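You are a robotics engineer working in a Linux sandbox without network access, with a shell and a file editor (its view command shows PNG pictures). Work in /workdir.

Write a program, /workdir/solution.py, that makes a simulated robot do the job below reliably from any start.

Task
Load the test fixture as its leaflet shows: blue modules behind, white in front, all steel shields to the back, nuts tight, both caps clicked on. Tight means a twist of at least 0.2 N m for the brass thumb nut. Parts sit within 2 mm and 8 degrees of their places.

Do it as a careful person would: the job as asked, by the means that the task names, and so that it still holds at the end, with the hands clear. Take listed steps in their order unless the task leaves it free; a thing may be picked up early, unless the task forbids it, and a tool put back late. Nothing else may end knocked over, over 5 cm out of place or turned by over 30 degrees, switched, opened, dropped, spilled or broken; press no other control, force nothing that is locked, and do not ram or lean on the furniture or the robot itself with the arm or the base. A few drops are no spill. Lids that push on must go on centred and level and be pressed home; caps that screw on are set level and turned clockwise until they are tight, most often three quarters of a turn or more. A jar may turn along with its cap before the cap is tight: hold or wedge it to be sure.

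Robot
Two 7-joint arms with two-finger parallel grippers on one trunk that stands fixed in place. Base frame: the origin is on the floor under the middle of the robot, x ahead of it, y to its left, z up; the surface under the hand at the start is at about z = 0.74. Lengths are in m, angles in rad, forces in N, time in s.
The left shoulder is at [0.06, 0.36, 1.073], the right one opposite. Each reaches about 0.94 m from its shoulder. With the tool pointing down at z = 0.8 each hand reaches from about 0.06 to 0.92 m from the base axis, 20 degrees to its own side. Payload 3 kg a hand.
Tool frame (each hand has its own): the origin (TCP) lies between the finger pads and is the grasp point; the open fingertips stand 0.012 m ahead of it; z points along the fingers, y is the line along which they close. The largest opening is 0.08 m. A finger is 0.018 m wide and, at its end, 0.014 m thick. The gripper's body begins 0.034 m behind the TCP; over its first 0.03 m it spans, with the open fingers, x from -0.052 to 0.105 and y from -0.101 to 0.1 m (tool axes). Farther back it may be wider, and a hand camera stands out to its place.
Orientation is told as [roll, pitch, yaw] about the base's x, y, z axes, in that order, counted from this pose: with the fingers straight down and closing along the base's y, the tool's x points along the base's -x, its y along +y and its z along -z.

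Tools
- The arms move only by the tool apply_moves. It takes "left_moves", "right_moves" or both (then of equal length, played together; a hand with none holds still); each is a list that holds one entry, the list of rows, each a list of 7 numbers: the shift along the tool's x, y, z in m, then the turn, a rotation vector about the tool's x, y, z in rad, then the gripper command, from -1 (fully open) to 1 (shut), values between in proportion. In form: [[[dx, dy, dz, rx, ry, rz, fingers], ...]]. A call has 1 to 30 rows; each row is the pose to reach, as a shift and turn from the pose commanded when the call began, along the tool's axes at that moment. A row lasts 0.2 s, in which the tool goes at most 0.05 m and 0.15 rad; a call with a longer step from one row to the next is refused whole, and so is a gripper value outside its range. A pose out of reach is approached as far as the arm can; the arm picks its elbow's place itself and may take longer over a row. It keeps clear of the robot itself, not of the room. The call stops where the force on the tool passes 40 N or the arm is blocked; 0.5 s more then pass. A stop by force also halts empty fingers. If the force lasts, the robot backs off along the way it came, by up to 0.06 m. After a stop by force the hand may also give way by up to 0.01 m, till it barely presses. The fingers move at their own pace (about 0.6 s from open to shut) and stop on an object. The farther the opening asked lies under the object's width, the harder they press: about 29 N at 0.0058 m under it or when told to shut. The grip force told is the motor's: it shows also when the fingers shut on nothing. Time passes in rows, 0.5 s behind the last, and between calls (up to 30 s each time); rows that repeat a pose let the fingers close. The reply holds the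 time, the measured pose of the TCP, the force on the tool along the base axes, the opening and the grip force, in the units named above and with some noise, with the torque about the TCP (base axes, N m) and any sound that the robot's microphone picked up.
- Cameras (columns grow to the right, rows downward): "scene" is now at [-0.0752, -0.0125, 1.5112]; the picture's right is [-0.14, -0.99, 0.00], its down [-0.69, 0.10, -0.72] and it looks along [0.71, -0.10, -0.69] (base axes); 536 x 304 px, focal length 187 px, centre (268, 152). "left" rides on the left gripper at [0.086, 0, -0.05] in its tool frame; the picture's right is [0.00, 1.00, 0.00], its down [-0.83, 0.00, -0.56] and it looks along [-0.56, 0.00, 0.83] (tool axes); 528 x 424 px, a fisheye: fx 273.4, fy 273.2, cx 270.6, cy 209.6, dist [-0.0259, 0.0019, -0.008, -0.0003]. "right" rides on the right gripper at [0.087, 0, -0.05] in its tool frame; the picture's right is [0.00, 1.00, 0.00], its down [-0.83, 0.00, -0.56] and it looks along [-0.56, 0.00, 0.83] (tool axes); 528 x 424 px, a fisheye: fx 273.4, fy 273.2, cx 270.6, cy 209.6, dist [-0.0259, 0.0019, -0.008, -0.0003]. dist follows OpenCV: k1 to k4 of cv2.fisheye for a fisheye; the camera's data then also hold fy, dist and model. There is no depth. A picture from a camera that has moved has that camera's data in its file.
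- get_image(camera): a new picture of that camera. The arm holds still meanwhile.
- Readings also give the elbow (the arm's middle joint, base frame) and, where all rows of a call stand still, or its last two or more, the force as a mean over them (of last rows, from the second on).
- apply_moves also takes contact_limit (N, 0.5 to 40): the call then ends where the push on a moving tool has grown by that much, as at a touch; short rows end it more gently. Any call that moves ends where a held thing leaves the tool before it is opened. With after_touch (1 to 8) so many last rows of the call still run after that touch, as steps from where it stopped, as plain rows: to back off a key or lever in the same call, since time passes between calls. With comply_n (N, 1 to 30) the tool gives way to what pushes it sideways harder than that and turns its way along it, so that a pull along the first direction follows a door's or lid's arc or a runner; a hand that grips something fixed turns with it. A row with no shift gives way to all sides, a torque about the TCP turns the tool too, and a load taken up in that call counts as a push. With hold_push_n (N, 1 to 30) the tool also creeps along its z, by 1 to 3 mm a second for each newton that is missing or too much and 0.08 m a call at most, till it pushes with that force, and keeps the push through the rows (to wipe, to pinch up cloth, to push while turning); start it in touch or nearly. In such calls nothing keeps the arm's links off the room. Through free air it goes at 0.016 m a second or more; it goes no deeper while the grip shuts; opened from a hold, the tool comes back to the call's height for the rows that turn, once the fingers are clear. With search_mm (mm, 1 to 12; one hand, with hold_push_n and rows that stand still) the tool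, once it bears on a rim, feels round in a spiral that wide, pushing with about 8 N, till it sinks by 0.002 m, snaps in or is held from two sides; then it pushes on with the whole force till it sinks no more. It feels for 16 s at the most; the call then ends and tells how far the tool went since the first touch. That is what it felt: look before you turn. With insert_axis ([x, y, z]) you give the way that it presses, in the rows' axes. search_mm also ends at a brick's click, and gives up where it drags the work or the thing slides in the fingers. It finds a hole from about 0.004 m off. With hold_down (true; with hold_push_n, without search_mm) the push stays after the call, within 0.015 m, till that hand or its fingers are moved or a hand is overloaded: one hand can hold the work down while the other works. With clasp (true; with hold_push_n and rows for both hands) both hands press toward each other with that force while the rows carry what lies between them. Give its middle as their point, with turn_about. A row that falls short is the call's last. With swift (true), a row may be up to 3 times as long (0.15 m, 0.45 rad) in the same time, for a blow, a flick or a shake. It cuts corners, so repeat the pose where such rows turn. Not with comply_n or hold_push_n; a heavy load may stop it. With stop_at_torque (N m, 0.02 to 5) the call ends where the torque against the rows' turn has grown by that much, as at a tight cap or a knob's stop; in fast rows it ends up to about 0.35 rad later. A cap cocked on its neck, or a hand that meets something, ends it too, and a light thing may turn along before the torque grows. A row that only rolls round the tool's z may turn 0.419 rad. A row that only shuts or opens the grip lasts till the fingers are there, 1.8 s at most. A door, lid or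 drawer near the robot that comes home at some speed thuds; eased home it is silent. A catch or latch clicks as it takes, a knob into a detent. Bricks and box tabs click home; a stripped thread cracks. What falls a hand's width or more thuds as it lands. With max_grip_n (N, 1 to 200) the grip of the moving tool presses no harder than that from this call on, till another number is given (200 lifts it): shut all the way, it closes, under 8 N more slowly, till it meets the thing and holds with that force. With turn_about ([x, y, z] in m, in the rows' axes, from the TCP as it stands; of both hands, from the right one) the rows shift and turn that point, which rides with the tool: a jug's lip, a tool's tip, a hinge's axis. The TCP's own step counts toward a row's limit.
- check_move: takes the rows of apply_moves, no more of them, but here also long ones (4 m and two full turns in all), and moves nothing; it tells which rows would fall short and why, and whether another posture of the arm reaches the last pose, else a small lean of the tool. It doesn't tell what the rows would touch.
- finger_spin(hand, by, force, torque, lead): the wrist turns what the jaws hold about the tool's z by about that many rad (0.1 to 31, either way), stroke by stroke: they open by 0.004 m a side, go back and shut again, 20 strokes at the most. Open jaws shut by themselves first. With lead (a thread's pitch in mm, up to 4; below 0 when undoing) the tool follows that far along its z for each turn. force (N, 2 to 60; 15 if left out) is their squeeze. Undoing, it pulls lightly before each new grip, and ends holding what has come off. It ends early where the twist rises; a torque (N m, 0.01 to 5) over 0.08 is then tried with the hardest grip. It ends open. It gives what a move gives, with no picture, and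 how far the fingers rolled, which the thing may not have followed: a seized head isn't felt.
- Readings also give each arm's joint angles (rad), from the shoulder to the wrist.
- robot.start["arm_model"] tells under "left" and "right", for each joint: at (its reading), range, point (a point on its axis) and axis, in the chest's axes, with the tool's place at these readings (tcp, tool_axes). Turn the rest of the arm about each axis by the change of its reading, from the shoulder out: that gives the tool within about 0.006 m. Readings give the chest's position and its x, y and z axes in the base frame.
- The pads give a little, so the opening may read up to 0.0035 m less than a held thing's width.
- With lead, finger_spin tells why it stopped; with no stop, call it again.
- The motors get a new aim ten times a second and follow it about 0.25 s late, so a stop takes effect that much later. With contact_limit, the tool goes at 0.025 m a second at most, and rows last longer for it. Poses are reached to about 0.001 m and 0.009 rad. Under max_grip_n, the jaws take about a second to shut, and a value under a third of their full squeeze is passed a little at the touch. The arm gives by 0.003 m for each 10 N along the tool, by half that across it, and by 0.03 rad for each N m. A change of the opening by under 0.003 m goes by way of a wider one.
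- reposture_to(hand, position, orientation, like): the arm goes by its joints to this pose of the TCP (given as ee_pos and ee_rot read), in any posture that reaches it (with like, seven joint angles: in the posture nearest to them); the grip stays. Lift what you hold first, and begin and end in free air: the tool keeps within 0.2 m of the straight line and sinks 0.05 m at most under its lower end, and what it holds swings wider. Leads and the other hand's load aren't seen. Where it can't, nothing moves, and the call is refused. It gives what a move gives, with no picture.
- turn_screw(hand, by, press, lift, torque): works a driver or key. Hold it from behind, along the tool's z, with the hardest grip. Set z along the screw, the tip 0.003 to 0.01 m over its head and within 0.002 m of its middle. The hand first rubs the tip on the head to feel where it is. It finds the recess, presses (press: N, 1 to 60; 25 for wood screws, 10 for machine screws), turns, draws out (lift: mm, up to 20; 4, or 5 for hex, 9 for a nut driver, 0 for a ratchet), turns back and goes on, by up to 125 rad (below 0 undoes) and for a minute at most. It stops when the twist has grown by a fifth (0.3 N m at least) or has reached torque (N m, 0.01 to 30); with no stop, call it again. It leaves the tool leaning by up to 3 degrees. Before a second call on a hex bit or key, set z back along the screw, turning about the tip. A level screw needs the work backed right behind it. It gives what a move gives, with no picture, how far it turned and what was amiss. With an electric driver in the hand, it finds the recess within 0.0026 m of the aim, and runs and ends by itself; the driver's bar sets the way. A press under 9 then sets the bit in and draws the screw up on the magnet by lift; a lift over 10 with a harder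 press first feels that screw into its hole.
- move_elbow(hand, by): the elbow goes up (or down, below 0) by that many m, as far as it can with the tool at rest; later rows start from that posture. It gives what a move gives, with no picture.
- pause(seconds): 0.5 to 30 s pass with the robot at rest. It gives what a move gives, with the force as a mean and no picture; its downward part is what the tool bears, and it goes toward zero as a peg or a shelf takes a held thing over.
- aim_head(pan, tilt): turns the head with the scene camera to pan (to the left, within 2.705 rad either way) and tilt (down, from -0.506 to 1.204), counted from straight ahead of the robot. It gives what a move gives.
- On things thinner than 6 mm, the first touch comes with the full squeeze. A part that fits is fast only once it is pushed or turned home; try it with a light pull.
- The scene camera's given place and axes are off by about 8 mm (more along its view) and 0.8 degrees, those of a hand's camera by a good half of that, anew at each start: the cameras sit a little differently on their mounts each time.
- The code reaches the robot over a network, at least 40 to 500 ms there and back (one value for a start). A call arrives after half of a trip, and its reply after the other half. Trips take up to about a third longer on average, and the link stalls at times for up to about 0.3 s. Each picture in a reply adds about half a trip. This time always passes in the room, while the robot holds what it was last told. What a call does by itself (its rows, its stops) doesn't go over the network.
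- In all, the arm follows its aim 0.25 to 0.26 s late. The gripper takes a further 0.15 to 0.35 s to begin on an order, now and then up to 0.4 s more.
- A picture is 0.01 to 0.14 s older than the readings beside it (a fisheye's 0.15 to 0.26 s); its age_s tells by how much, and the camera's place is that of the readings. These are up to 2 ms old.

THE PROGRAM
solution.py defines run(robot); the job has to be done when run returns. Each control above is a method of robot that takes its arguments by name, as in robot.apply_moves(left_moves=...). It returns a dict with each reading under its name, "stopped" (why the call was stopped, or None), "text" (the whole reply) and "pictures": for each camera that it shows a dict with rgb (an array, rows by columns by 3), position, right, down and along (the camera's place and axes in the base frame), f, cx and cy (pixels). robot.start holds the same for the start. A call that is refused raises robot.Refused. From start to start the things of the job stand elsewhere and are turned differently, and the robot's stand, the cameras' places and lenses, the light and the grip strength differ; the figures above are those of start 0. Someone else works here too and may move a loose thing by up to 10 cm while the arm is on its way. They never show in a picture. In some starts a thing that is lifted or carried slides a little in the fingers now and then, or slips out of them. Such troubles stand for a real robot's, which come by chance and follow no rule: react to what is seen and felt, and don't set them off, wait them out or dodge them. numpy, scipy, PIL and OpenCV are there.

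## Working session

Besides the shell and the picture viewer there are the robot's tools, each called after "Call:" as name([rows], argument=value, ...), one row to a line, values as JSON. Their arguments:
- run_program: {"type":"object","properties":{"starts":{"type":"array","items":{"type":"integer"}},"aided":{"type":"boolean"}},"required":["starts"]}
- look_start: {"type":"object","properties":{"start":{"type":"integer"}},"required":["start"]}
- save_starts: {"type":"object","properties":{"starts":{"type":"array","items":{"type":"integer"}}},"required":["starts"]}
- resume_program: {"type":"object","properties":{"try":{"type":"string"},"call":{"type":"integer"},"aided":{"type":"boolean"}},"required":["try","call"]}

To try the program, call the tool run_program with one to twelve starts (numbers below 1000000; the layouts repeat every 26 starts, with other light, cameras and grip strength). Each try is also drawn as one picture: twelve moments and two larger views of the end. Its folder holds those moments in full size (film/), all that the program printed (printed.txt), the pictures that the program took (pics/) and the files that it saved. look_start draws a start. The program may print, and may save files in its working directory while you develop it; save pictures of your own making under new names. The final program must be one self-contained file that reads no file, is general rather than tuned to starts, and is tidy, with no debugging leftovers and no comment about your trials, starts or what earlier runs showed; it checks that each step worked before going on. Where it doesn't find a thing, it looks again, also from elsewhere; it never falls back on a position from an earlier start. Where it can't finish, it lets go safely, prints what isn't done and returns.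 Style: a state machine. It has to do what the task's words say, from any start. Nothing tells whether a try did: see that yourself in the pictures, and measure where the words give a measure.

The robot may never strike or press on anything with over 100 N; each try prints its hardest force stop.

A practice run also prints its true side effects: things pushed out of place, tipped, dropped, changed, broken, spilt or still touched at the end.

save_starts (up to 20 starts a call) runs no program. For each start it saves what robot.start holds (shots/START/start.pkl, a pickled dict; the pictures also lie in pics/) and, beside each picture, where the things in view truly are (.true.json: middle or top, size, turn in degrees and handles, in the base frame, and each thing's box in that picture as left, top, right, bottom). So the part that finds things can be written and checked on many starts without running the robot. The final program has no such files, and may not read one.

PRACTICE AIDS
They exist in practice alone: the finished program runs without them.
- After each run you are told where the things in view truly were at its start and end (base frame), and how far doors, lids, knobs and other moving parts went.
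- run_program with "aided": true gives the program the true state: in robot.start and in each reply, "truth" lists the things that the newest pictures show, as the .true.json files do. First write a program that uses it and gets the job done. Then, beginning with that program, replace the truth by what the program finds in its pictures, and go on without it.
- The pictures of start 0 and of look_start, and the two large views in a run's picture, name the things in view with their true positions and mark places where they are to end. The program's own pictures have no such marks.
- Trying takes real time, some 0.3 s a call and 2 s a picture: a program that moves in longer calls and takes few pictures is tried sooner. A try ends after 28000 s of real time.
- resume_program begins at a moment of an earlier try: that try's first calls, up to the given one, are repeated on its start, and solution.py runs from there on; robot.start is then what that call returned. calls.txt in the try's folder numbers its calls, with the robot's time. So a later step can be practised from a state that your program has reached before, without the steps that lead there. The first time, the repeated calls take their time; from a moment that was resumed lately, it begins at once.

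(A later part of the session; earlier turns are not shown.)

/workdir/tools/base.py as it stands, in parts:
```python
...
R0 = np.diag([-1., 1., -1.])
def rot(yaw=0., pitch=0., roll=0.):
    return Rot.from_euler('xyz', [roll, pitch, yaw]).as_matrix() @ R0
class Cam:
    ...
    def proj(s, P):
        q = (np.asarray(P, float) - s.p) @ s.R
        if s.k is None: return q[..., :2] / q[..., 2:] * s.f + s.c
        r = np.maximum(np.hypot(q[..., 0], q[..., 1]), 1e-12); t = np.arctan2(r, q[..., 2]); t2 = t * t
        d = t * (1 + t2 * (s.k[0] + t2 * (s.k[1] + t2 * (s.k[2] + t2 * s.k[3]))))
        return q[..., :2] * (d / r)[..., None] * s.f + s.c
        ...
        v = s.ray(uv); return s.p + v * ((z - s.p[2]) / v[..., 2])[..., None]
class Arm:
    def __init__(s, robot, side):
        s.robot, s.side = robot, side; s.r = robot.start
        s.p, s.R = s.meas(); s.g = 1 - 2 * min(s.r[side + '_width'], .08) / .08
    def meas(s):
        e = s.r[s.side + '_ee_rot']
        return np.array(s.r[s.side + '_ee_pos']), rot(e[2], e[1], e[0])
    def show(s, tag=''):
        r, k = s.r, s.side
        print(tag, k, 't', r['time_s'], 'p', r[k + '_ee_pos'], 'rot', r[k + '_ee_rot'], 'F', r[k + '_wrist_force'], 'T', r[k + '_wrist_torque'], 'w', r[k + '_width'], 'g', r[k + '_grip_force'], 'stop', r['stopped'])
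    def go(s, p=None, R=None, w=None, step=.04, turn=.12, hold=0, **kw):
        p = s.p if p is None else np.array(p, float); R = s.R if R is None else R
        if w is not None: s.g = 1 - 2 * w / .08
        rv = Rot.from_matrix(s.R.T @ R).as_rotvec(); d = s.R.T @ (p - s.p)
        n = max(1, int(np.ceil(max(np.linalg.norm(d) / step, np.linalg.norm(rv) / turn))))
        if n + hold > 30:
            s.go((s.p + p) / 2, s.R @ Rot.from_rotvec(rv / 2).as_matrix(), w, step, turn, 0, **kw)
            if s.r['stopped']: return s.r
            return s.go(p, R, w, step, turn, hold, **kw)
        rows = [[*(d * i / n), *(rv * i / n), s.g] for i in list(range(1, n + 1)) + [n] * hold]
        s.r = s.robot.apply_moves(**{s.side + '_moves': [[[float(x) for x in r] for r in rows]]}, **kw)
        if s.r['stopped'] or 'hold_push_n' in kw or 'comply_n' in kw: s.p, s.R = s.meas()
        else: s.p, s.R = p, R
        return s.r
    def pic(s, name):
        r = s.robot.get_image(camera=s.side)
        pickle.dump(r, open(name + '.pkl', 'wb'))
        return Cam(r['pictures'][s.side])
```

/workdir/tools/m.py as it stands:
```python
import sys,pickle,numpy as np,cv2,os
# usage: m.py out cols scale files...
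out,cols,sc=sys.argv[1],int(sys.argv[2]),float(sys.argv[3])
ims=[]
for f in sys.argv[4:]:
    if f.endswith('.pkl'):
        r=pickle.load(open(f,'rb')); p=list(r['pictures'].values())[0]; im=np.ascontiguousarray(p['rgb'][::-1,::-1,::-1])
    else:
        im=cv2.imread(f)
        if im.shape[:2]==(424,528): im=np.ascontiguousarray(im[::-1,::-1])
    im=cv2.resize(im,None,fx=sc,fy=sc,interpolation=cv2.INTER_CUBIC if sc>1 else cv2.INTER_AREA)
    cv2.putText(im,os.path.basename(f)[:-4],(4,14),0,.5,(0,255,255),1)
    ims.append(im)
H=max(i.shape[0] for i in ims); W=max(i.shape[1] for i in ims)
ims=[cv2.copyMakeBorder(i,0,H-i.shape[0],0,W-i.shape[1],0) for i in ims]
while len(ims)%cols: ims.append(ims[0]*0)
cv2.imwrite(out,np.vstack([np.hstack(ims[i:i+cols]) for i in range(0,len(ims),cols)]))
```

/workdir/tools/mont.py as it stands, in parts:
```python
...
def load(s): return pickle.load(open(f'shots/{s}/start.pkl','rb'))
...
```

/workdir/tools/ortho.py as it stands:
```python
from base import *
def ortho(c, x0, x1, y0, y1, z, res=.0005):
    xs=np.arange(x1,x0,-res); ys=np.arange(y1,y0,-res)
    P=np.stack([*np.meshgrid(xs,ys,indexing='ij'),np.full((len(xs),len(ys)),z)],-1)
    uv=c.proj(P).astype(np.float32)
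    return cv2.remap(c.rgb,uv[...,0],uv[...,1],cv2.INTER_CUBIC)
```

View /workdir/view/a.png

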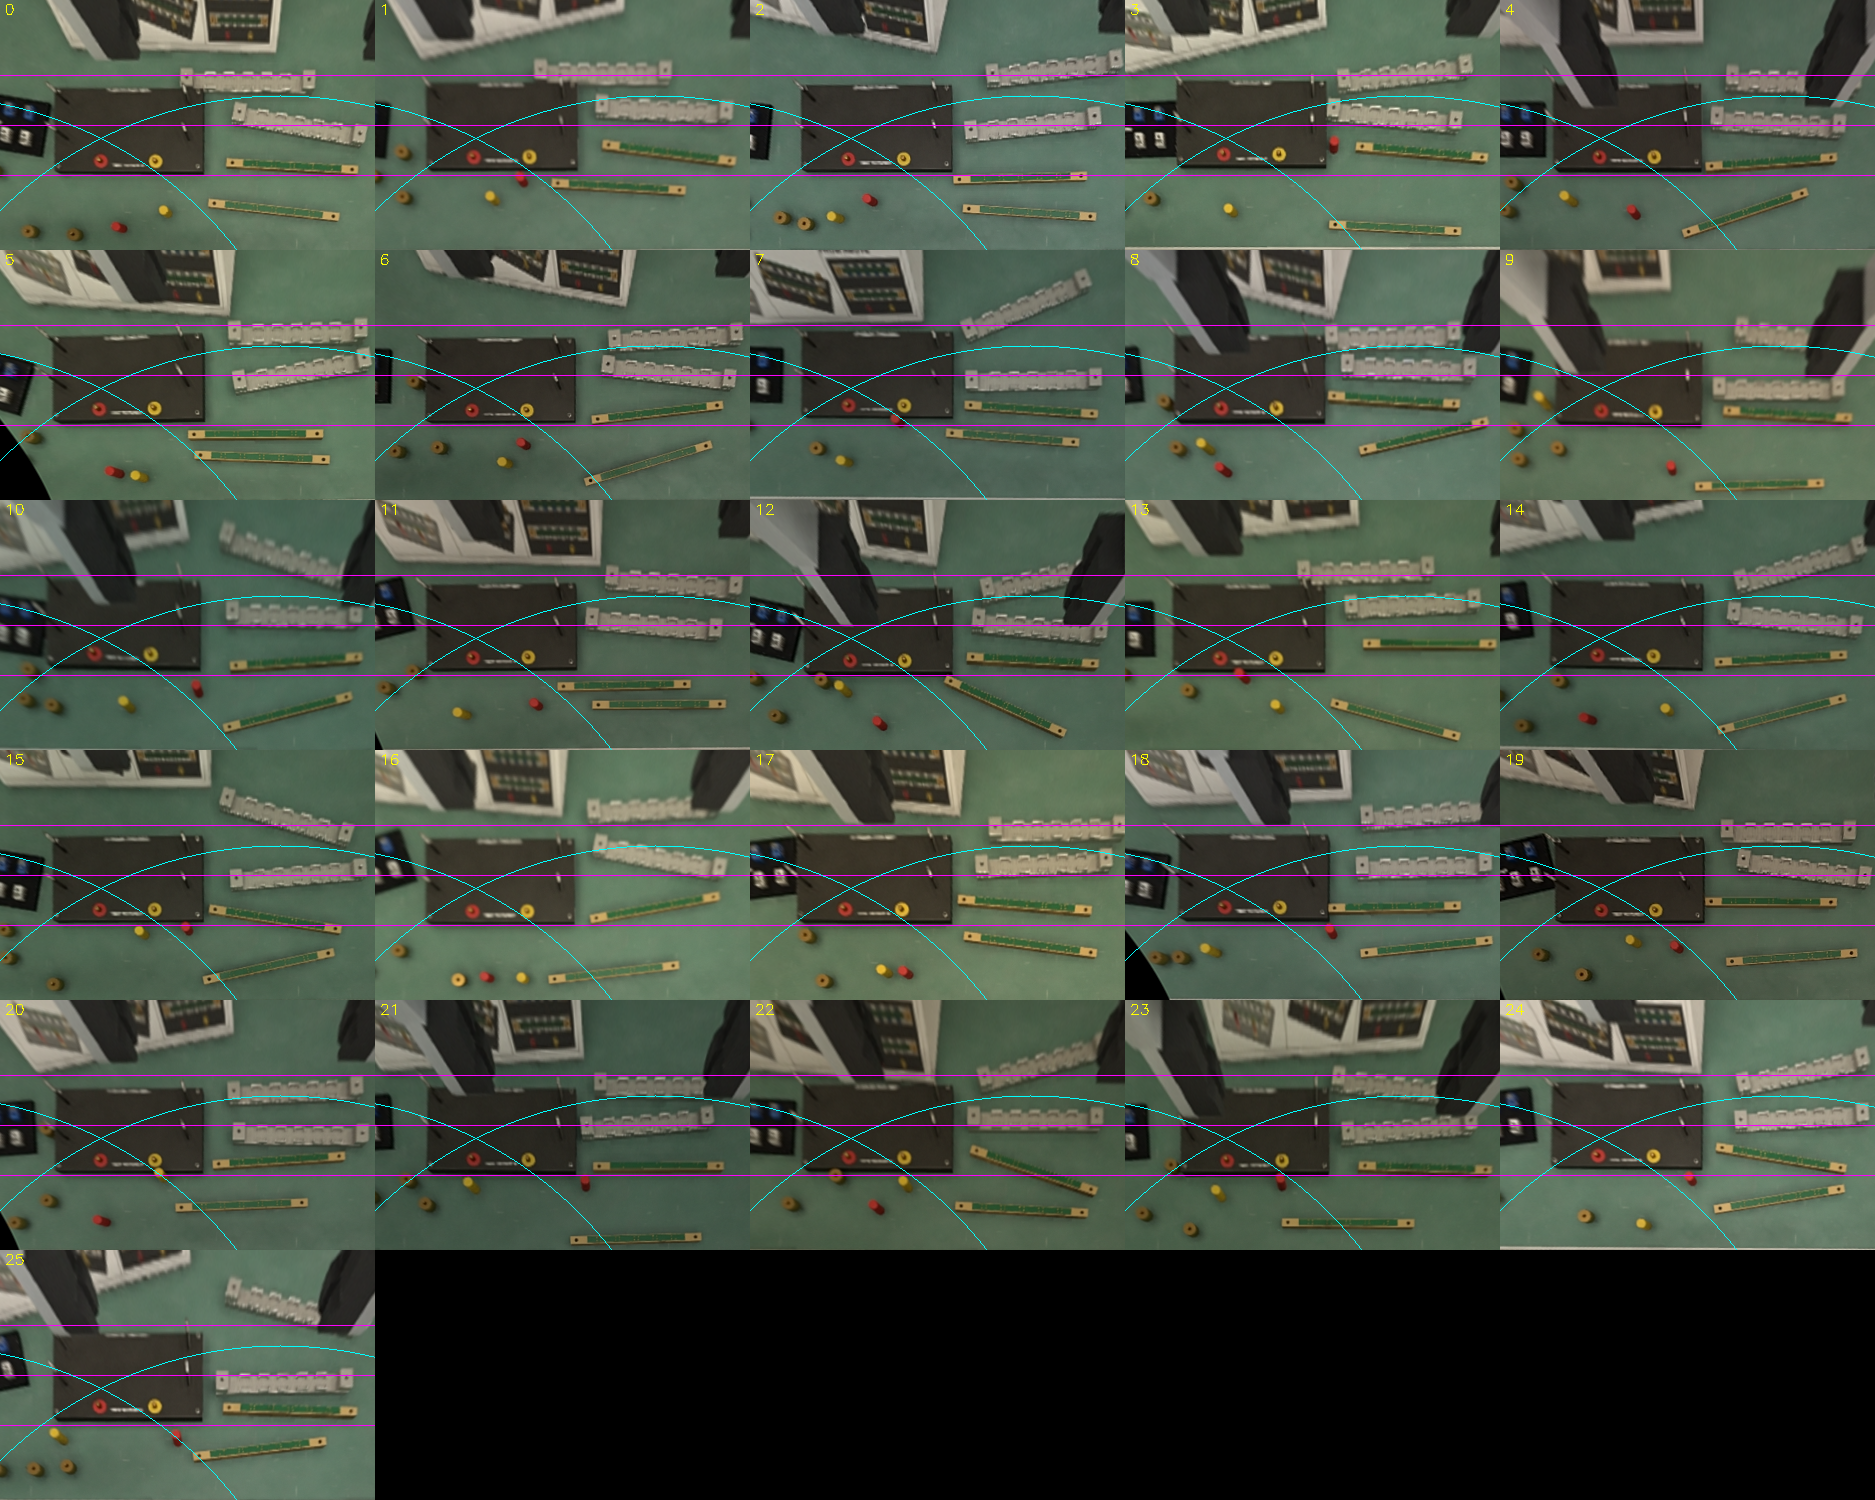

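```bash
cd /workdir; python3 - <<'E'
import pickle
for n in ['cap','fix2','nut','leaf5']:
    r=pickle.load(open(f'runs/004_start0/{n}.pkl','rb'))
    print(n,list(r.keys()))
    T=r['truth']
    for t in (T if isinstance(T,list) else T['things']):
        if 'module' not in t['name'] and 'bar' not in t['name']: print('  ',t)
    print(len(T))
print(r['text'])
E
cat > tools/kin.py <<'E'
from base import *
from scipy.optimize import least_squares
M=pickle.load(open('/workdir/shots/0/start.pkl','rb'))['arm_model']
def fk(side,q,all=False):
    m=M[side]; R=np.eye(3); t=np.array([0,0,1.073]); pts=[]
    for i in range(7):
        a=np.array(m['axis'][i]); a=a/np.linalg.norm(a); p=np.array(m['point'][i])
        Q=Rot.from_rotvec(a*(q[i]-m['at'][i])).as_matrix()
        pts.append(R@p+t)
        t=t+R@(p-Q@p); R=R@Q
    o=(R@np.array(m['tcp'])+t, R@np.array(m['tool_axes']).T)
    return o+(pts,) if all else o
def slack(side,p,R):
    sh=np.array([.06,.36 if side=='left' else -.36,1.073])
    z=R[:,2]; a=np.array(p)-.207*z-sh
    h=a@z; r=np.linalg.norm(a-h*z)
    return .7194-np.hypot(h,r-.088)
E
python3 - <<'E'
import sys; sys.path.insert(0,'/workdir/tools')
from kin import *
for n,s in [('mod1','left'),('mod2','left'),('leaf1','right'),('fix0','right'),('side','right')]:
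    r=pickle.load(open(f'/workdir/runs/004_start0/{n}.pkl','rb'))
    q=r[s+'_joint angles']; p,R=fk(s,q); e=r[s+'_ee_rot']
    print(q,p.round(4),r[s+'_ee_pos'],slack(s,r[s+'_ee_pos'],rot(e[2],e[1],e[0])))
E
```

```text
cap ['stopped', 'text', 'taken', 'truth', 'pictures']
   {'name': 'brass thumb nut', 'centre': [0.618, 0.29, 0.747], 'size': [0.026, 0.025, 0.015], 'yaw': -90.0, 'tilt': 0, 'foot_top_z': [0.74, 0.755]}
   {'name': 'brass thumb nut', 'centre': [0.591, 0.151, 0.747], 'size': [0.026, 0.025, 0.015], 'yaw': -123.0, 'tilt': 0, 'foot_top_z': [0.74, 0.755]}
16
fix2 ['stopped', 'text', 'taken', 'truth', 'pictures']
   {'name': 'brass thumb nut', 'centre': [0.618, 0.29, 0.747], 'size': [0.026, 0.025, 0.015], 'yaw': -90.0, 'tilt': 0, 'foot_top_z': [0.74, 0.755]}
   {'name': 'brass thumb nut', 'centre': [0.591, 0.151, 0.747], 'size': [0.026, 0.025, 0.015], 'yaw': -123.0, 'tilt': 0, 'foot_top_z': [0.74, 0.755]}
16
nut ['stopped', 'text', 'taken', 'truth', 'pictures']
   {'name': 'brass thumb nut', 'centre': [0.618, 0.29, 0.747], 'size': [0.026, 0.025, 0.015], 'yaw': -90.0, 'tilt': 0, 'foot_top_z': [0.74, 0.755]}
   {'name': 'brass thumb nut', 'centre': [0.591, 0.151, 0.747], 'size': [0.026, 0.025, 0.015], 'yaw': -123.0, 'tilt': 0, 'foot_top_z': [0.74, 0.755]}
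16
leaf5 ['stopped', 'text', 'taken', 'truth', 'pictures']
   {'name': 'brass thumb nut', 'centre': [0.618, 0.29, 0.747], 'size': [0.026, 0.025, 0.015], 'yaw': -90.0, 'tilt': 0, 'foot_top_z': [0.74, 0.755]}
   {'name': 'brass thumb nut', 'centre': [0.591, 0.151, 0.747], 'size': [0.026, 0.025, 0.015], 'yaw': -123.0, 'tilt': 0, 'foot_top_z': [0.74, 0.755]}
16
takenTraceback (most recent call last):
  File "<stdin>", line 5, in <module>
KeyError: 'left_joint angles'
```

```bash
cd /workdir; python3 - <<'E'
import re
s=open('tools/base.py').read()
i=s.index('class Arm')
s=s[:i]+'''def slack(side, p, R):
    sh = np.array([.06, .36 if side == 'left' else -.36, 1.073])
    z = R[:, 2]; a = np.array(p) - .207 * z - sh
    h = a @ z; r = np.linalg.norm(a - h * z)
    return .7194 - np.hypot(h, r - .088)
class Arm:
    def __init__(s, robot, side):
        s.robot, s.side = robot, side
        s.r = robot.start if side + '_ee_pos' in robot.start else robot.pause(seconds=.5)
        s.p, s.R = s.meas(); s.g = 1 - 2 * min(s.r[side + '_width'], .08) / .08
        if s.r[side + '_grip_force'] > 3: s.g = 1
    def meas(s):
        e = s.r[s.side + '_ee_rot']
        return np.array(s.r[s.side + '_ee_pos']), rot(e[2], e[1], e[0])
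    def show(s, tag=''):
        r, k = s.r, s.side
        p, R = s.meas()
        print(tag, k[0], 't', r['time_s'], 'p', r[k + '_ee_pos'], 'e', ((p - s.p) * 1e3).round(1), (Rot.from_matrix(R @ s.R.T).as_rotvec() * 1e3).round(0), 'F', r[k + '_wrist_force'], 'T', r[k + '_wrist_torque'], 'w', r[k + '_width'], 'g', r[k + '_grip_force'], r['stopped'] or '', {a: b for a, b in r.items() if not a.startswith(('left', 'right', 'chest', 'head', 'text', 'pict', 'truth', 'time', 'stopped'))} or '')
    def rows(s, rows, **kw):
        s.r = s.robot.apply_moves(**{s.side + '_moves': [[[float(x) for x in r] for r in rows]]}, **kw)
        return s.r
    def go(s, p=None, R=None, w=None, step=.04, turn=.12, hold=0, **kw):
        p = s.p if p is None else np.array(p, float); R = s.R if R is None else R
        if w is not None: s.g = 1 - 2 * w / .08
        p0, Q = s.meas()
        rv = Rot.from_matrix(Q.T @ R).as_rotvec(); d = Q.T @ (p - p0)
        n = max(1, int(np.ceil(max(np.linalg.norm(d) / step, np.linalg.norm(rv) / turn))))
        if n + hold > 30:
            s.go((p0 + p) / 2, Q @ Rot.from_rotvec(rv / 2).as_matrix(), w, step, turn, 0, **kw)
            if s.r['stopped']: return s.r
            return s.go(p, R, w, step, turn, hold, **kw)
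        s.p, s.R = p, R
        return s.rows([[*(d * i / n), *(rv * i / n), s.g] for i in list(range(1, n + 1)) + [n] * hold], **kw)
    def grip(s, w, n=2, **kw):
        s.g = 1 - 2 * w / .08
        return s.rows([[0] * 6 + [s.g]] * n, **kw)
    def pic(s, name):
        r = dict(s.robot.get_image(camera=s.side))
        r['read'] = {a: b for a, b in s.r.items() if a not in ('pictures', 'truth')}
        pickle.dump(r, open(name + '.pkl', 'wb'))
        s.truth = r.get('truth')
        return Cam(r['pictures'][s.side])
def viewpose(target, dist, yaw=0., down=56., roll=0.):
    R = rot(np.radians(yaw), -np.radians(55.7 - down), np.radians(roll))
    along = R @ np.array([-.5629, 0, .8265])
    return np.array(target) - dist * along - R @ np.array([.087, 0, -.05]), R
'''
open('tools/base.py','w').write(s)
E
cat tools/base.py > solution.py; cat >> solution.py <<'E'
def run(robot):
    r = Arm(robot, 'right'); l = Arm(robot, 'left')
    l.go([.55, .45, 1.05])
    for a, sg in ((r, -1), (l, 1)):
        a.r = robot.pause(seconds=.5)
        T = [.76, -.055, .752]
        V = [(T, .26, 0, 56, 0), (T, .20, 0, 35, 0), (T, .22, 45, 50, 0), (T, .22, 80, 56, 0), ([.70, -.055, .752], .24, 20, 80, 0), (T, .22, -45, 50, 0), (T, .22, -80, 56, 0), (T, .24, 0, 50, 20), (T, .24, 0, 50, -20),
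             ([.80, -.055 + sg * .12, .752], .16, 0, 50, 0), ([.80, -.055 + sg * .12, .752], .17, -sg * 50, 50, 0), ([.80, -.055 + sg * .12, .752], .18, -sg * 85, 45, 0),
             ([.80, .25 if sg > 0 else -.33, .752], .18, -sg * 60, 50, 0), ([.82, .25 if sg > 0 else -.33, .752], .14, 0, 50, 0), ([.78, .25 if sg > 0 else -.33, .752], .18, sg * 60, 56, 0),
             ([.62, .15 if sg > 0 else -.15, .752], .15, sg * 60, 56, 0), ([.62, .15 if sg > 0 else -.15, .752], .15, 0, 56, 0), ([.62, .15 if sg > 0 else -.15, .752], .15, -sg * 60, 56, 0)]
        for i, v in enumerate(V):
            p, R = viewpose(*v)
            if slack(a.side, p, R) < .005: print('skip', i); continue
            a.go(p, R, hold=1); a.show(str(i)); print('   ', a.r[a.side + '_joint angles']); a.pic('%s%02d' % (a.side[0], i))
        a.go([.55, sg * .45, 1.05], rot())
        for w in (.05, .026, .015, 0):
            a.grip(w); a.show(); a.pic('%sw%02d' % (a.side[0], w * 1000))
E
```

```text
(no output)
```

Call:
run_program(starts=[0], aided=true)

```text
start 0: the program ran to its end; ended at 107 s after 85 calls; force stops 0; side effects: none; picture: runs/005_start0/film.png
truly, at the start (base frame, m): nest bar middle [0.898, -0.289, 0.749], turned -91.0 degrees; contact bar middle [0.728, -0.381, 0.746], turned -93.0 degrees; blue sensor module middle [0.86, 0.316, 0.748], turned -99.0 degrees; blue sensor module middle [0.854, 0.275, 0.748], turned -99.0 degrees; blue sensor module middle [0.847, 0.235, 0.748], turned -99.0 degrees; blue sensor module middle [0.84, 0.195, 0.748], turned -99.0 degrees; blue sensor module middle [0.834, 0.154, 0.748], turned -99.0 degrees; nest bar middle [0.81, -0.393, 0.749], turned -100.0 degrees; contact bar middle [0.639, -0.344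, 0.746], turned -96.0 degrees; white sensor module middle [0.809, 0.324, 0.748], turned 81.0 degrees; white sensor module middle [0.802, 0.284, 0.748], turned 81.0 degrees; white sensor module middle [0.796, 0.244, 0.748], turned 81.0 degrees; white sensor module middle [0.789, 0.203, 0.748], turned 81.0 degrees; white sensor module middle [0.782, 0.163, 0.748], turned 81.0 degrees; brass thumb nut middle [0.618, 0.29, 0.747], turned -90.0 degrees; brass thumb nut middle [0.591, 0.151, 0.747], turned -123.0 degrees
truly, at the end (base frame, m): nest bar middle [0.898, -0.289, 0.749], turned -91.0 degrees; contact bar middle [0.728, -0.381, 0.746], turned -93.0 degrees; blue sensor module middle [0.86, 0.316, 0.748], turned -99.0 degrees; blue sensor module middle [0.854, 0.275, 0.748], turned -99.0 degrees; blue sensor module middle [0.847, 0.235, 0.748], turned -99.0 degrees; blue sensor module middle [0.84, 0.195, 0.748], turned -99.0 degrees; blue sensor module middle [0.834, 0.154, 0.748], turned -99.0 degrees; nest bar middle [0.81, -0.393, 0.749], turned -100.0 degrees; contact bar middle [0.639, -0.344, 0.746], turned -96.0 degrees; white sensor module middle [0.809, 0.324, 0.748], turned 81.0 degrees; white sensor module middle [0.802, 0.284, 0.748], turned 81.0 degrees; white sensor module middle [0.796, 0.244, 0.748], turned 81.0 degrees; white sensor module middle [0.789, 0.203, 0.748], turned 81.0 degrees; white sensor module middle [0.782, 0.163, 0.748], turned 81.0 degrees; brass thumb nut middle [0.618, 0.29, 0.747], turned -90.0 degrees; brass thumb nut middle [0.591, 0.151, 0.747], turned -123.0 degrees
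535, -0.0192, 0.8847] e [-0.2  0.2  0.7] [2. 0. 0.] F [0.4, 0.0, -0.2] T [-0.02, 0.02, -0.01] w 0.08 g 0.0  
    [0.342, 1.084, 0.321, 0.88, -0.307, 1.222, -0.789]
skip 7
8 l t 75.8 p [0.6977, -0.0045, 0.8861] e [-0.6 -0.2  0.2] [-2. -1.  2.] F [0.6, 0.6, 0.3] T [0.01, 0.0, 0.03] w 0.08 g 0.1  
    [0.236, 0.705, 0.293, 1.644, 0.157, 0.579, 0.302]
9 l t 77.6 p [0.7881, 0.0644, 0.832] e [-0.7 -0.6 -1.5] [ 4. -1. -2.] F [0.6, 0.0, -0.6] T [-0.02, 0.03, -0.01] w 0.08 g 0.1  
    [0.372, 1.018, 0.033, 1.126, -0.087, 0.909, 0.436]
10 l t 80.2 p [0.7904, 0.0791, 0.8432] e [1.7 0.6 2. ] [-4. -1.  3.] F [0.1, 0.0, 0.1] T [-0.01, -0.01, 0.01] w 0.08 g 0.0  
    [0.206, 0.998, 0.234, 1.157, -0.178, 0.918, -0.44]
11 l t 82.3 p [0.7972, 0.0971, 0.8456] e [ 0.  -0.2 -0.8] [-3.  3. -6.] F [0.3, -0.2, 0.5] T [-0.01, -0.03, -0.02] w 0.08 g 0.0  
    [0.056, 1.042, 0.405, 1.124, -0.204, 0.96, -1.117]
12 l t 84.5 p [0.7875, 0.2696, 0.8502] e [-0.5 -1.2  1.3] [0. 0. 3.] F [-0.8, -0.1, 0.1] T [0.03, 0.01, 0.01] w 0.08 g 0.2  
    [-0.105, 0.826, 0.272, 1.459, -0.159, 0.826, -0.86]
13 l t 87.3 p [0.8207, 0.2508, 0.8177] e [-0.9  0.8 -0.5] [ 0. -2.  2.] F [-0.1, 0.0, 0.0] T [-0.02, 0.02, 0.0] w 0.08 g 0.0  
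    [0.136, 0.963, 0.012, 1.271, -0.033, 0.808, 0.166]
14 l t 90.2 p [0.7744, 0.2386, 0.8512] e [1.3 0.6 0.4] [ 1. -3. -2.] F [-1.1, -0.6, 0.5] T [0.01, 0.01, -0.03] w 0.08 g 0.0  
    [0.3, 0.813, -0.171, 1.436, 0.162, 0.906, 1.127]
15 l t 92.1 p [0.6181, 0.1532, 0.8258] e [-3.4  0.6 -0.2] [ 1.  2. -2.] F [-0.2, -1.1, -0.2] T [0.03, 0.03, -0.01] w 0.08 g 0.0  
    [0.487, 0.518, -0.131, 2.042, 0.126, 0.592, 1.314]
16 l t 94.9 p [0.6246, 0.1498, 0.8261] e [ 1.6 -0.2  0.1] [3. 4. 3.] F [0.5, -0.3, 0.0] T [0.02, -0.02, 0.01] w 0.08 g 0.0  
    [0.295, 0.532, 0.061, 2.009, -0.052, 0.613, 0.394]
17 l t 97.7 p [0.6222, 0.147, 0.8253] e [ 0.7 -0.4 -0.7] [-5.  2.  2.] F [-0.8, -0.3, 0.7] T [0.0, -0.01, 0.04] w 0.08 g 0.3  
    [0.103, 0.546, 0.258, 2.014, -0.23, 0.613, -0.531]
 l t 101.9 p [0.55, 0.4504, 1.0491] e [ 0.   0.4 -0.9] [-0. -3. -4.] F [-0.2, 0.0, -0.1] T [0.01, 0.02, -0.02] w 0.0502 g 0.0  
 l t 103.7 p [0.5501, 0.4504, 1.0491] e [ 0.1  0.4 -0.9] [-0. -3. -4.] F [0.2, 0.0, 0.9] T [-0.02, -0.03, -0.01] w 0.0259 g 0.1  
 l t 105.1 p [0.5501, 0.4504, 1.0491] e [ 0.1  0.4 -0.9] [-0. -3. -4.] F [0.5, -0.1, 0.8] T [-0.02, 0.04, -0.02] w 0.015 g 0.1  
 l t 106.5 p [0.5501, 0.4504, 1.0491] e [ 0.1  0.4 -0.9] [-0. -3. -4.] F [0.5, 0.6, -0.4] T [0.0, -0.03, -0.01] w 0.0 g 22.9
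```

```bash
cd /workdir/runs/005_start0; python3 ../../tools/m.py ../../view/a.png 5 .7 r0?.pkl r1[01].pkl l0?.pkl l1[01].pkl
```

```text
(no output)
```

View /workdir/view/a.png

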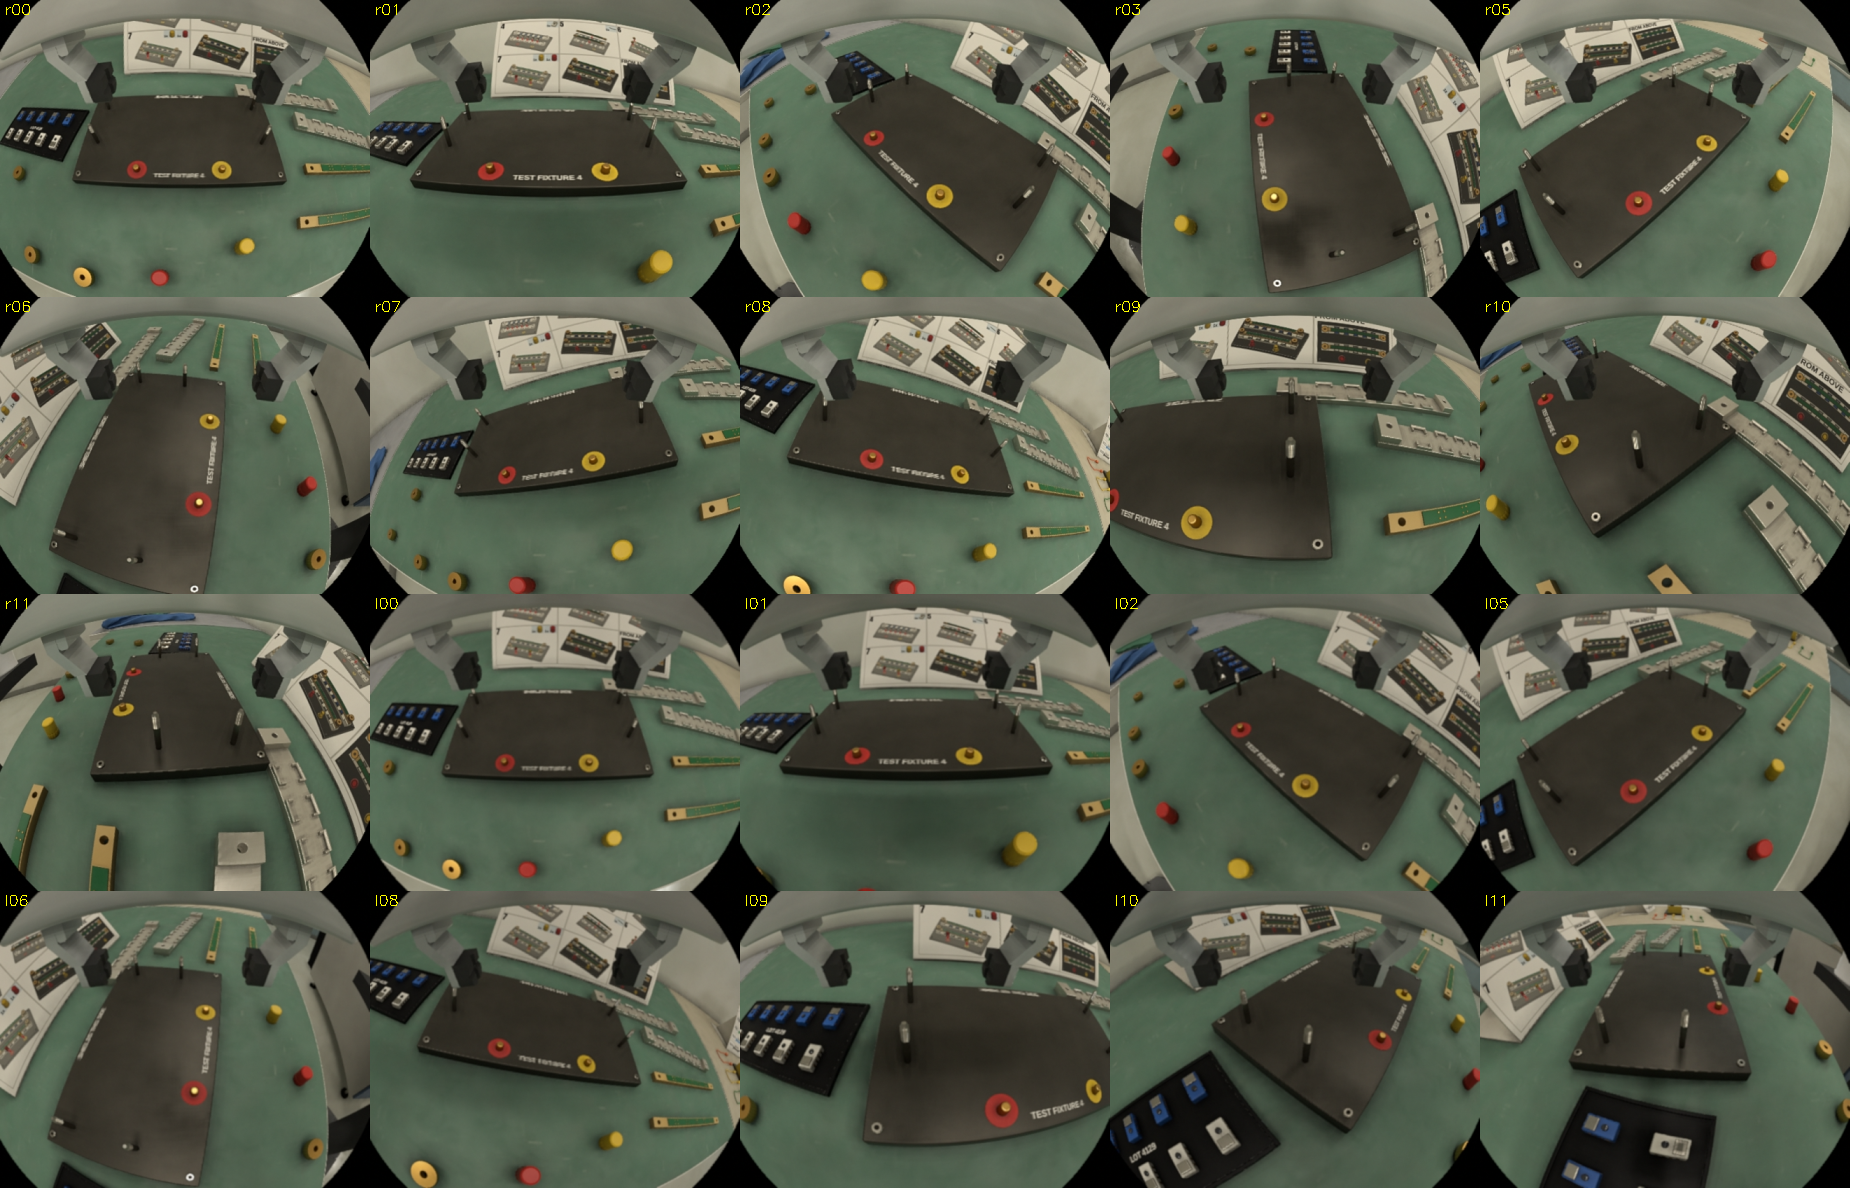

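```bash
cd /workdir; cat > tools/ba.py <<'E'
from ortho import *
import glob,copy
from scipy.optimize import least_squares
from scipy import ndimage as ndi
def load(f):
    r=pickle.load(open(f,'rb')); side=list(r['pictures'])[0]; c=Cam(r['pictures'][side]); c.side=side; c.name=f.split('/')[-1][:-4]; c.read=r.get('read'); c.truth=r.get('truth')
    u,_,v=np.linalg.svd(c.R); c.R=u@v; c.p0,c.R0=c.p.copy(),c.R.copy(); c.im=c.rgb.astype(np.float32); c.lum=c.im@np.float32([.3,.59,.11]); return c
def setcal(c,e):
    c.p=c.p0+c.R0@e[:3]; c.R=c.R0@Rot.from_rotvec(e[3:6]).as_matrix()
def samp(im,uv): return ndi.map_coordinates(im,[uv[...,1],uv[...,0]],order=1,mode='nearest')
def edges(c,im,P,T,Nout,span,sign=1):
    uv=c.proj(P); t=c.proj(P+T*1e-4)-uv; t/=np.linalg.norm(t,axis=1,keepdims=True); n=np.stack([t[:,1],-t[:,0]],1)
    n*=np.sign(((c.proj(P+Nout*1e-4)-uv)*n).sum(1))[:,None]
    s=np.arange(-span-2,span+2.01,.25)
    pr=samp(im,uv[:,None]+n[:,None]*s[None,:,None])
    g=-ndi.gaussian_filter1d(pr,2.8,axis=1,order=1)*4
    g=(g*sign if sign else abs(g))[:,8:-8]; s=s[8:-8]
    k=g.argmax(1); ok=(k>0)&(k<len(s)-1); k=k.clip(1,len(s)-2); i=np.arange(len(k))
    a,b,d=g[i,k-1],g[i,k],g[i,k+1]; o=s[k]+.25*.5*(a-d)/np.minimum(a-2*b+d,-1e-6)
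    ok&=(b>2)&(np.hypot(*(uv-c.c).T)<262)&(uv[:,1]>4)&(uv[:,0]>4)&(uv[:,0]<523)&((uv[:,1]<268)|((uv[:,1]<370)&(abs(uv[:,0]-268)<80)))
    return uv+n*o[:,None],n,ok,b
def circle(c,r,n=24):
    a=np.arange(n)*2*np.pi/n; N=np.stack([np.cos(a),np.sin(a),0*a],1); return np.array(c)+r*N,np.stack([-N[:,1],N[:,0],0*a],1),N
def line(a,b,N,n=12):
    a,b=np.array(a,float),np.array(b,float); t=(np.arange(n)+.5)/n
    return a+(b-a)*t[:,None],np.tile((b-a)/np.linalg.norm(b-a),(n,1)),np.tile(np.array(N,float),(n,1))
E
cat > tools/ba1.py <<'E'
from ba import *
C=[load(f) for f in sorted(glob.glob('runs/005_start0/[lr]0?.pkl')+glob.glob('runs/005_start0/[lr]1[01].pkl')+glob.glob('runs/004_start0/fix?.pkl'))]
# coarse
obs=[]
for c in C:
    for k,y in enumerate((0,-.11)):
        o=ortho(c,.70,.76,y-.03,y+.03,.752).astype(float)
        m=(o[...,0]-o[...,2])>50; m=ndi.binary_fill_holes(m); l,n=ndi.label(m)
        if not n: continue
        m=l==np.argmax(np.bincount(l.ravel())[1:])+1; i,j=ndi.center_of_mass(m)
        uv=c.proj([.76-i*.0005,y+.03-j*.0005,.752])
        if m.sum()>1200 and 15<uv[0]<512: obs.append((c,k,uv))
def f(x):
    for c in C: setcal(c,x[:6] if c.side=='left' else x[6:12])
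    return np.concatenate([c.proj(x[12+3*k:15+3*k])-uv for c,k,uv in obs]+[x[:12]/.02])
s=least_squares(f,np.r_[np.zeros(12),.73,0,.752,.73,-.11,.752],loss='soft_l1',x_scale=1e-3); print(s.x.round(4),np.std(s.fun),len(obs))
names='rx ry yx yy z rr ry_ x0 x1 y0 y1 zp s0x s0y s1x s1y s2x s2y s3x s3y sz sr f cx cy k1'.split()
x=np.r_[s.x[:12],s.x[12:14],s.x[15:17],s.x[14],.012,.012,.71,.88,-.205,.095,.752,.72,.085,.72,-.195,.87,.085,.87,-.195,.753,.004,0,0,0,0]
def model(x,c):
    d=dict(zip(names,x[12:])); E=[]
    E.append((circle([d['rx'],d['ry'],d['z']],d['rr']),1)); E.append((circle([d['yx'],d['yy'],d['z']],d['ry_']),1))
    z=d['zp']
    if c.p0[0]<.87: E.append((line([d['x1'],d['y0'],z],[d['x1'],-.11,z],[1,0,0]),-1)); E.append((line([d['x1'],0,z],[d['x1'],d['y1'],z],[1,0,0]),-1))
    if c.p0[0]>.72: E.append((line([d['x0'],d['y0'],z],[d['x0'],d['y1'],z],[-1,0,0],24),-1))
    if c.p0[1]>-.19: E.append((line([d['x0'],d['y0'],z],[d['x1'],d['y0'],z],[0,-1,0],20),-1))
    if c.p0[1]<.08: E.append((line([d['x0'],d['y1'],z],[d['x1'],d['y1'],z],[0,1,0],20),-1))
    for k in range(4): E.append((circle([d[f's{k}x'],d[f's{k}y'],d['sz']],d['sr'],12),1))
    return E
def app(x):
    for c in C:
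        setcal(c,x[:6] if c.side=='left' else x[6:12]); c.f=np.array([273.4,273.2])*(1+x[-4]); c.c=np.array([270.6,209.6])+x[-3:-1]*1000; c.k[0]=-.0259+x[-1]
for span,wi in ((5,1e5),(3,1e5),(2,1e5),(1.5,1e5),(1.5,1)):
    app(x); O=[[edges(c,c.lum,*e,span,sg) for e,sg in model(x,c)] for c in C]
    def f(x):
        app(x); r=[]
        for c,o in zip(C,O):
            for (e,_),(uv,n,ok,b) in zip(model(x,c),o): r.append((((c.proj(e[0])-uv)*n).sum(1))[ok])
        return np.concatenate(r+[x[-4:]*wi])
    s=least_squares(f,x,loss='cauchy',f_scale=span/5,x_scale=1e-3,max_nfev=15); x=s.x
    print(span,len(s.fun),np.median(abs(s.fun)),(x[:12]*1e3).round(2),{k:round(float(v)*1e3,2) for k,v in zip(names,x[12:])})
    np.save('cal0.npy' if wi>1 else 'cal0i.npy',x)
E
PYTHONPATH=tools python3 tools/ba1.py
```

```text
Traceback (most recent call last):
  File "/workdir/tools/ba1.py", line 1, in <module>
    from ba import *
  File "/workdir/tools/ba.py", line 1, in <module>
    from ortho import *
  File "/workdir/tools/ortho.py", line 1, in <module>
    from base import *
  File "/workdir/tools/base.py", line 1, in <module>
    import numpy as np, cv2, pickle
ModuleNotFoundError: No module named 'cv2'
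```

```bash
cd /workdir; echo $PYTHONPATH; python3 tools/ba1.py
```

```text
[-2.300e-03 -7.000e-04 -4.200e-03 -8.000e-04  3.200e-03  3.000e-03
  2.100e-03  7.100e-03 -0.000e+00  5.600e-03  3.900e-03 -4.100e-03
  7.329e-01  4.600e-03  7.536e-01  7.328e-01 -1.055e-01  7.535e-01] 0.3122728348413781 45
5 2573 0.3546643746831398 [-1.6  -0.84 -4.29 -1.04 -1.12  1.71  2.48  7.16 -0.31  5.83  1.28 -5.17] {'rx': 732.75, 'ry': 4.56, 'yx': 732.72, 'yy': -105.51, 'z': 753.63, 'rr': 12.95, 'ry_': 13.11, 'x0': 712.69, 'x1': 881.22, 'y0': -200.99, 'y1': 99.51, 'zp': 751.84, 's0x': 718.21, 's0y': 87.95, 's1x': 719.83, 's1y': -194.71, 's2x': 873.31, 's2y': 88.0, 's3x': 872.53, 's3y': -194.82, 'sz': 753.83, 'sr': 3.7, 'f': 0.0, 'cx': -0.27, 'cy': 0.0, 'k1': 0.0}
3 2686 0.29460945986615544 [-1.89 -1.17 -3.96 -2.38  1.44  1.5   2.19  6.92 -0.26  4.83  3.57 -4.43] {'rx': 732.82, 'ry': 4.62, 'yx': 732.73, 'yy': -105.49, 'z': 753.54, 'rr': 12.96, 'ry_': 13.12, 'x0': 712.81, 'x1': 880.92, 'y0': -200.39, 'y1': 99.56, 'zp': 752.07, 's0x': 719.28, 's0y': 89.36, 's1x': 719.64, 's1y': -193.67, 's2x': 873.05, 's2y': 89.25, 's3x': 872.58, 's3y': -192.1, 'sz': 753.68, 'sr': 3.22, 'f': -0.0, 'cx': -0.0, 'cy': 0.0, 'k1': 0.0}
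2 2660 0.2617638291192653 [-1.97 -1.21 -3.93 -2.25  1.76  1.5   2.11  6.84 -0.24  4.75  3.98 -4.24] {'rx': 732.8, 'ry': 4.65, 'yx': 732.7, 'yy': -105.49, 'z': 753.47, 'rr': 12.96, 'ry_': 13.12, 'x0': 712.78, 'x1': 880.95, 'y0': -200.4, 'y1': 99.62, 'zp': 751.96, 's0x': 720.35, 's0y': 89.55, 's1x': 719.47, 's1y': -193.38, 's2x': 872.51, 's2y': 89.2, 's3x': 872.24, 's3y': -190.9, 'sz': 753.71, 'sr': 2.98, 'f': -0.0, 'cx': -0.0, 'cy': 0.0, 'k1': 0.0}
1.5 2638 0.2565102967959555 [-1.99 -1.28 -3.88 -2.26  1.81  1.53  2.09  6.83 -0.19  4.91  4.05 -4.14] {'rx': 732.79, 'ry': 4.66, 'yx': 732.69, 'yy': -105.48, 'z': 753.42, 'rr': 12.96, 'ry_': 13.11, 'x0': 712.77, 'x1': 880.94, 'y0': -200.4, 'y1': 99.63, 'zp': 751.89, 's0x': 721.21, 's0y': 89.4, 's1x': 719.34, 's1y': -193.1, 's2x': 872.41, 's2y': 89.22, 's3x': 872.08, 's3y': -190.74, 'sz': 753.67, 'sr': 2.95, 'f': -0.0, 'cx': -0.0, 'cy': 0.0, 'k1': 0.0}
1.5 2679 0.25763939631506105 [-1.99 -1.03 -3.71 -4.58 -2.08  1.34  2.01  6.96 -0.    2.12  0.44 -4.17] {'rx': 732.8, 'ry': 4.65, 'yx': 732.69, 'yy': -105.52, 'z': 753.46, 'rr': 12.97, 'ry_': 13.11, 'x0': 712.76, 'x1': 881.0, 'y0': -200.46, 'y1': 99.72, 'zp': 751.87, 's0x': 721.83, 's0y': 89.57, 's1x': 719.3, 's1y': -193.0, 's2x': 872.4, 's2y': 89.32, 's3x': 872.06, 's3y': -190.77, 'sz': 753.62, 'sr': 2.87, 'f': -1.36, 'cx': -1.03, 'cy': 0.88, 'k1': 0.76}
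```

```bash
cd /workdir; cat >> tools/ba.py <<'E'
def loadcal(pats,f='/workdir/cal0.npy'):
    x=np.load(f); C=[load(g) for p in pats for g in sorted(glob.glob(p))]
    for c in C: setcal(c,x[:6] if c.side=='left' else x[6:12])
    return C
def plane(c,o,u,v,a,b,res):
    # image with columns along u (-a..a), rows along v (-b..b)
    A=np.arange(-a,a+1e-9,res); B=np.arange(-b,b+1e-9,res)
    P=np.array(o)+A[None,:,None]*np.array(u)+B[:,None,None]*np.array(v)
    uv=c.proj(P).astype(np.float32); return cv2.remap(c.rgb,uv[...,0],uv[...,1],cv2.INTER_CUBIC)
def ticks(im,res,step=.005):
    im=im.copy(); h,w=im.shape[:2]; cy,cx=(h-1)/2,(w-1)/2
    for i in range(-40,41):
        for j in range(-40,41):
            x,y=int(round(cx+i*step/res)),int(round(cy+j*step/res))
            if 0<=x<w and 0<=y<h: cv2.circle(im,(x,y),1 if i or j else 2,(0,255,255) if i and j else (255,0,255),-1)
    return im
def save(f,ims,cols):
    H=max(i.shape[0] for i in ims); W=max(i.shape[1] for i in ims)
    ims=[cv2.copyMakeBorder(i,0,H-i.shape[0]+2,0,W-i.shape[1]+2,0) for i in ims]
    while len(ims)%cols: ims.append(ims[0]*0)
    cv2.imwrite(f,np.vstack([np.hstack(ims[i:i+cols]) for i in range(0,len(ims),cols)])[...,::-1])
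E
cat > /tmp/t.py <<'E'
import sys; sys.path.insert(0,'tools')
from ba import *
D={c.name:c for c in loadcal(['runs/005_start0/[lr]??.pkl','runs/004_start0/*.pkl'])}
ims=[]
def side(n,o,a=.015,b=.03):
    c=D[n]; d=np.array(o)-c.p; u=np.array([d[1],-d[0],0]); u/=np.linalg.norm(u)
    im=plane(c,o,u,[0,0,-1],a,b,.00015); return ticks((255*(im/255.)**.6).astype(np.uint8),.00015)
for n,o in [('r09',[.785,-.1725,.775]),('r11',[.785,-.1725,.775]),('r09',[.85,-.1725,.775]),('r11',[.85,-.1725,.775]),('l09',[.785,.0715,.775]),('l11',[.785,.0715,.775]),('l09',[.85,.0715,.775]),('l11',[.85,.0715,.775])]: ims.append(side(n,o))
ims+= [side('r01',[.7327,-.1055,.76]),side('side',[.7327,-.1055,.76]),side('side',[.632,-.122,.76]),side('nut',[.618,.29,.76])]
for n,o in [('l09',[.7227,.0895,.7535]),('r09',[.7227,-.1905,.7535]),('l11',[.8727,.0895,.7535]),('r11',[.8727,-.1905,.7535])]:
    ims.append(ticks(plane(D[n],o,[0,-1,0],[-1,0,0],.015,.03,.00015),.00015))
save('view/a.png',ims,8)
E
python3 /tmp/t.py
```

```text
(no output)
```

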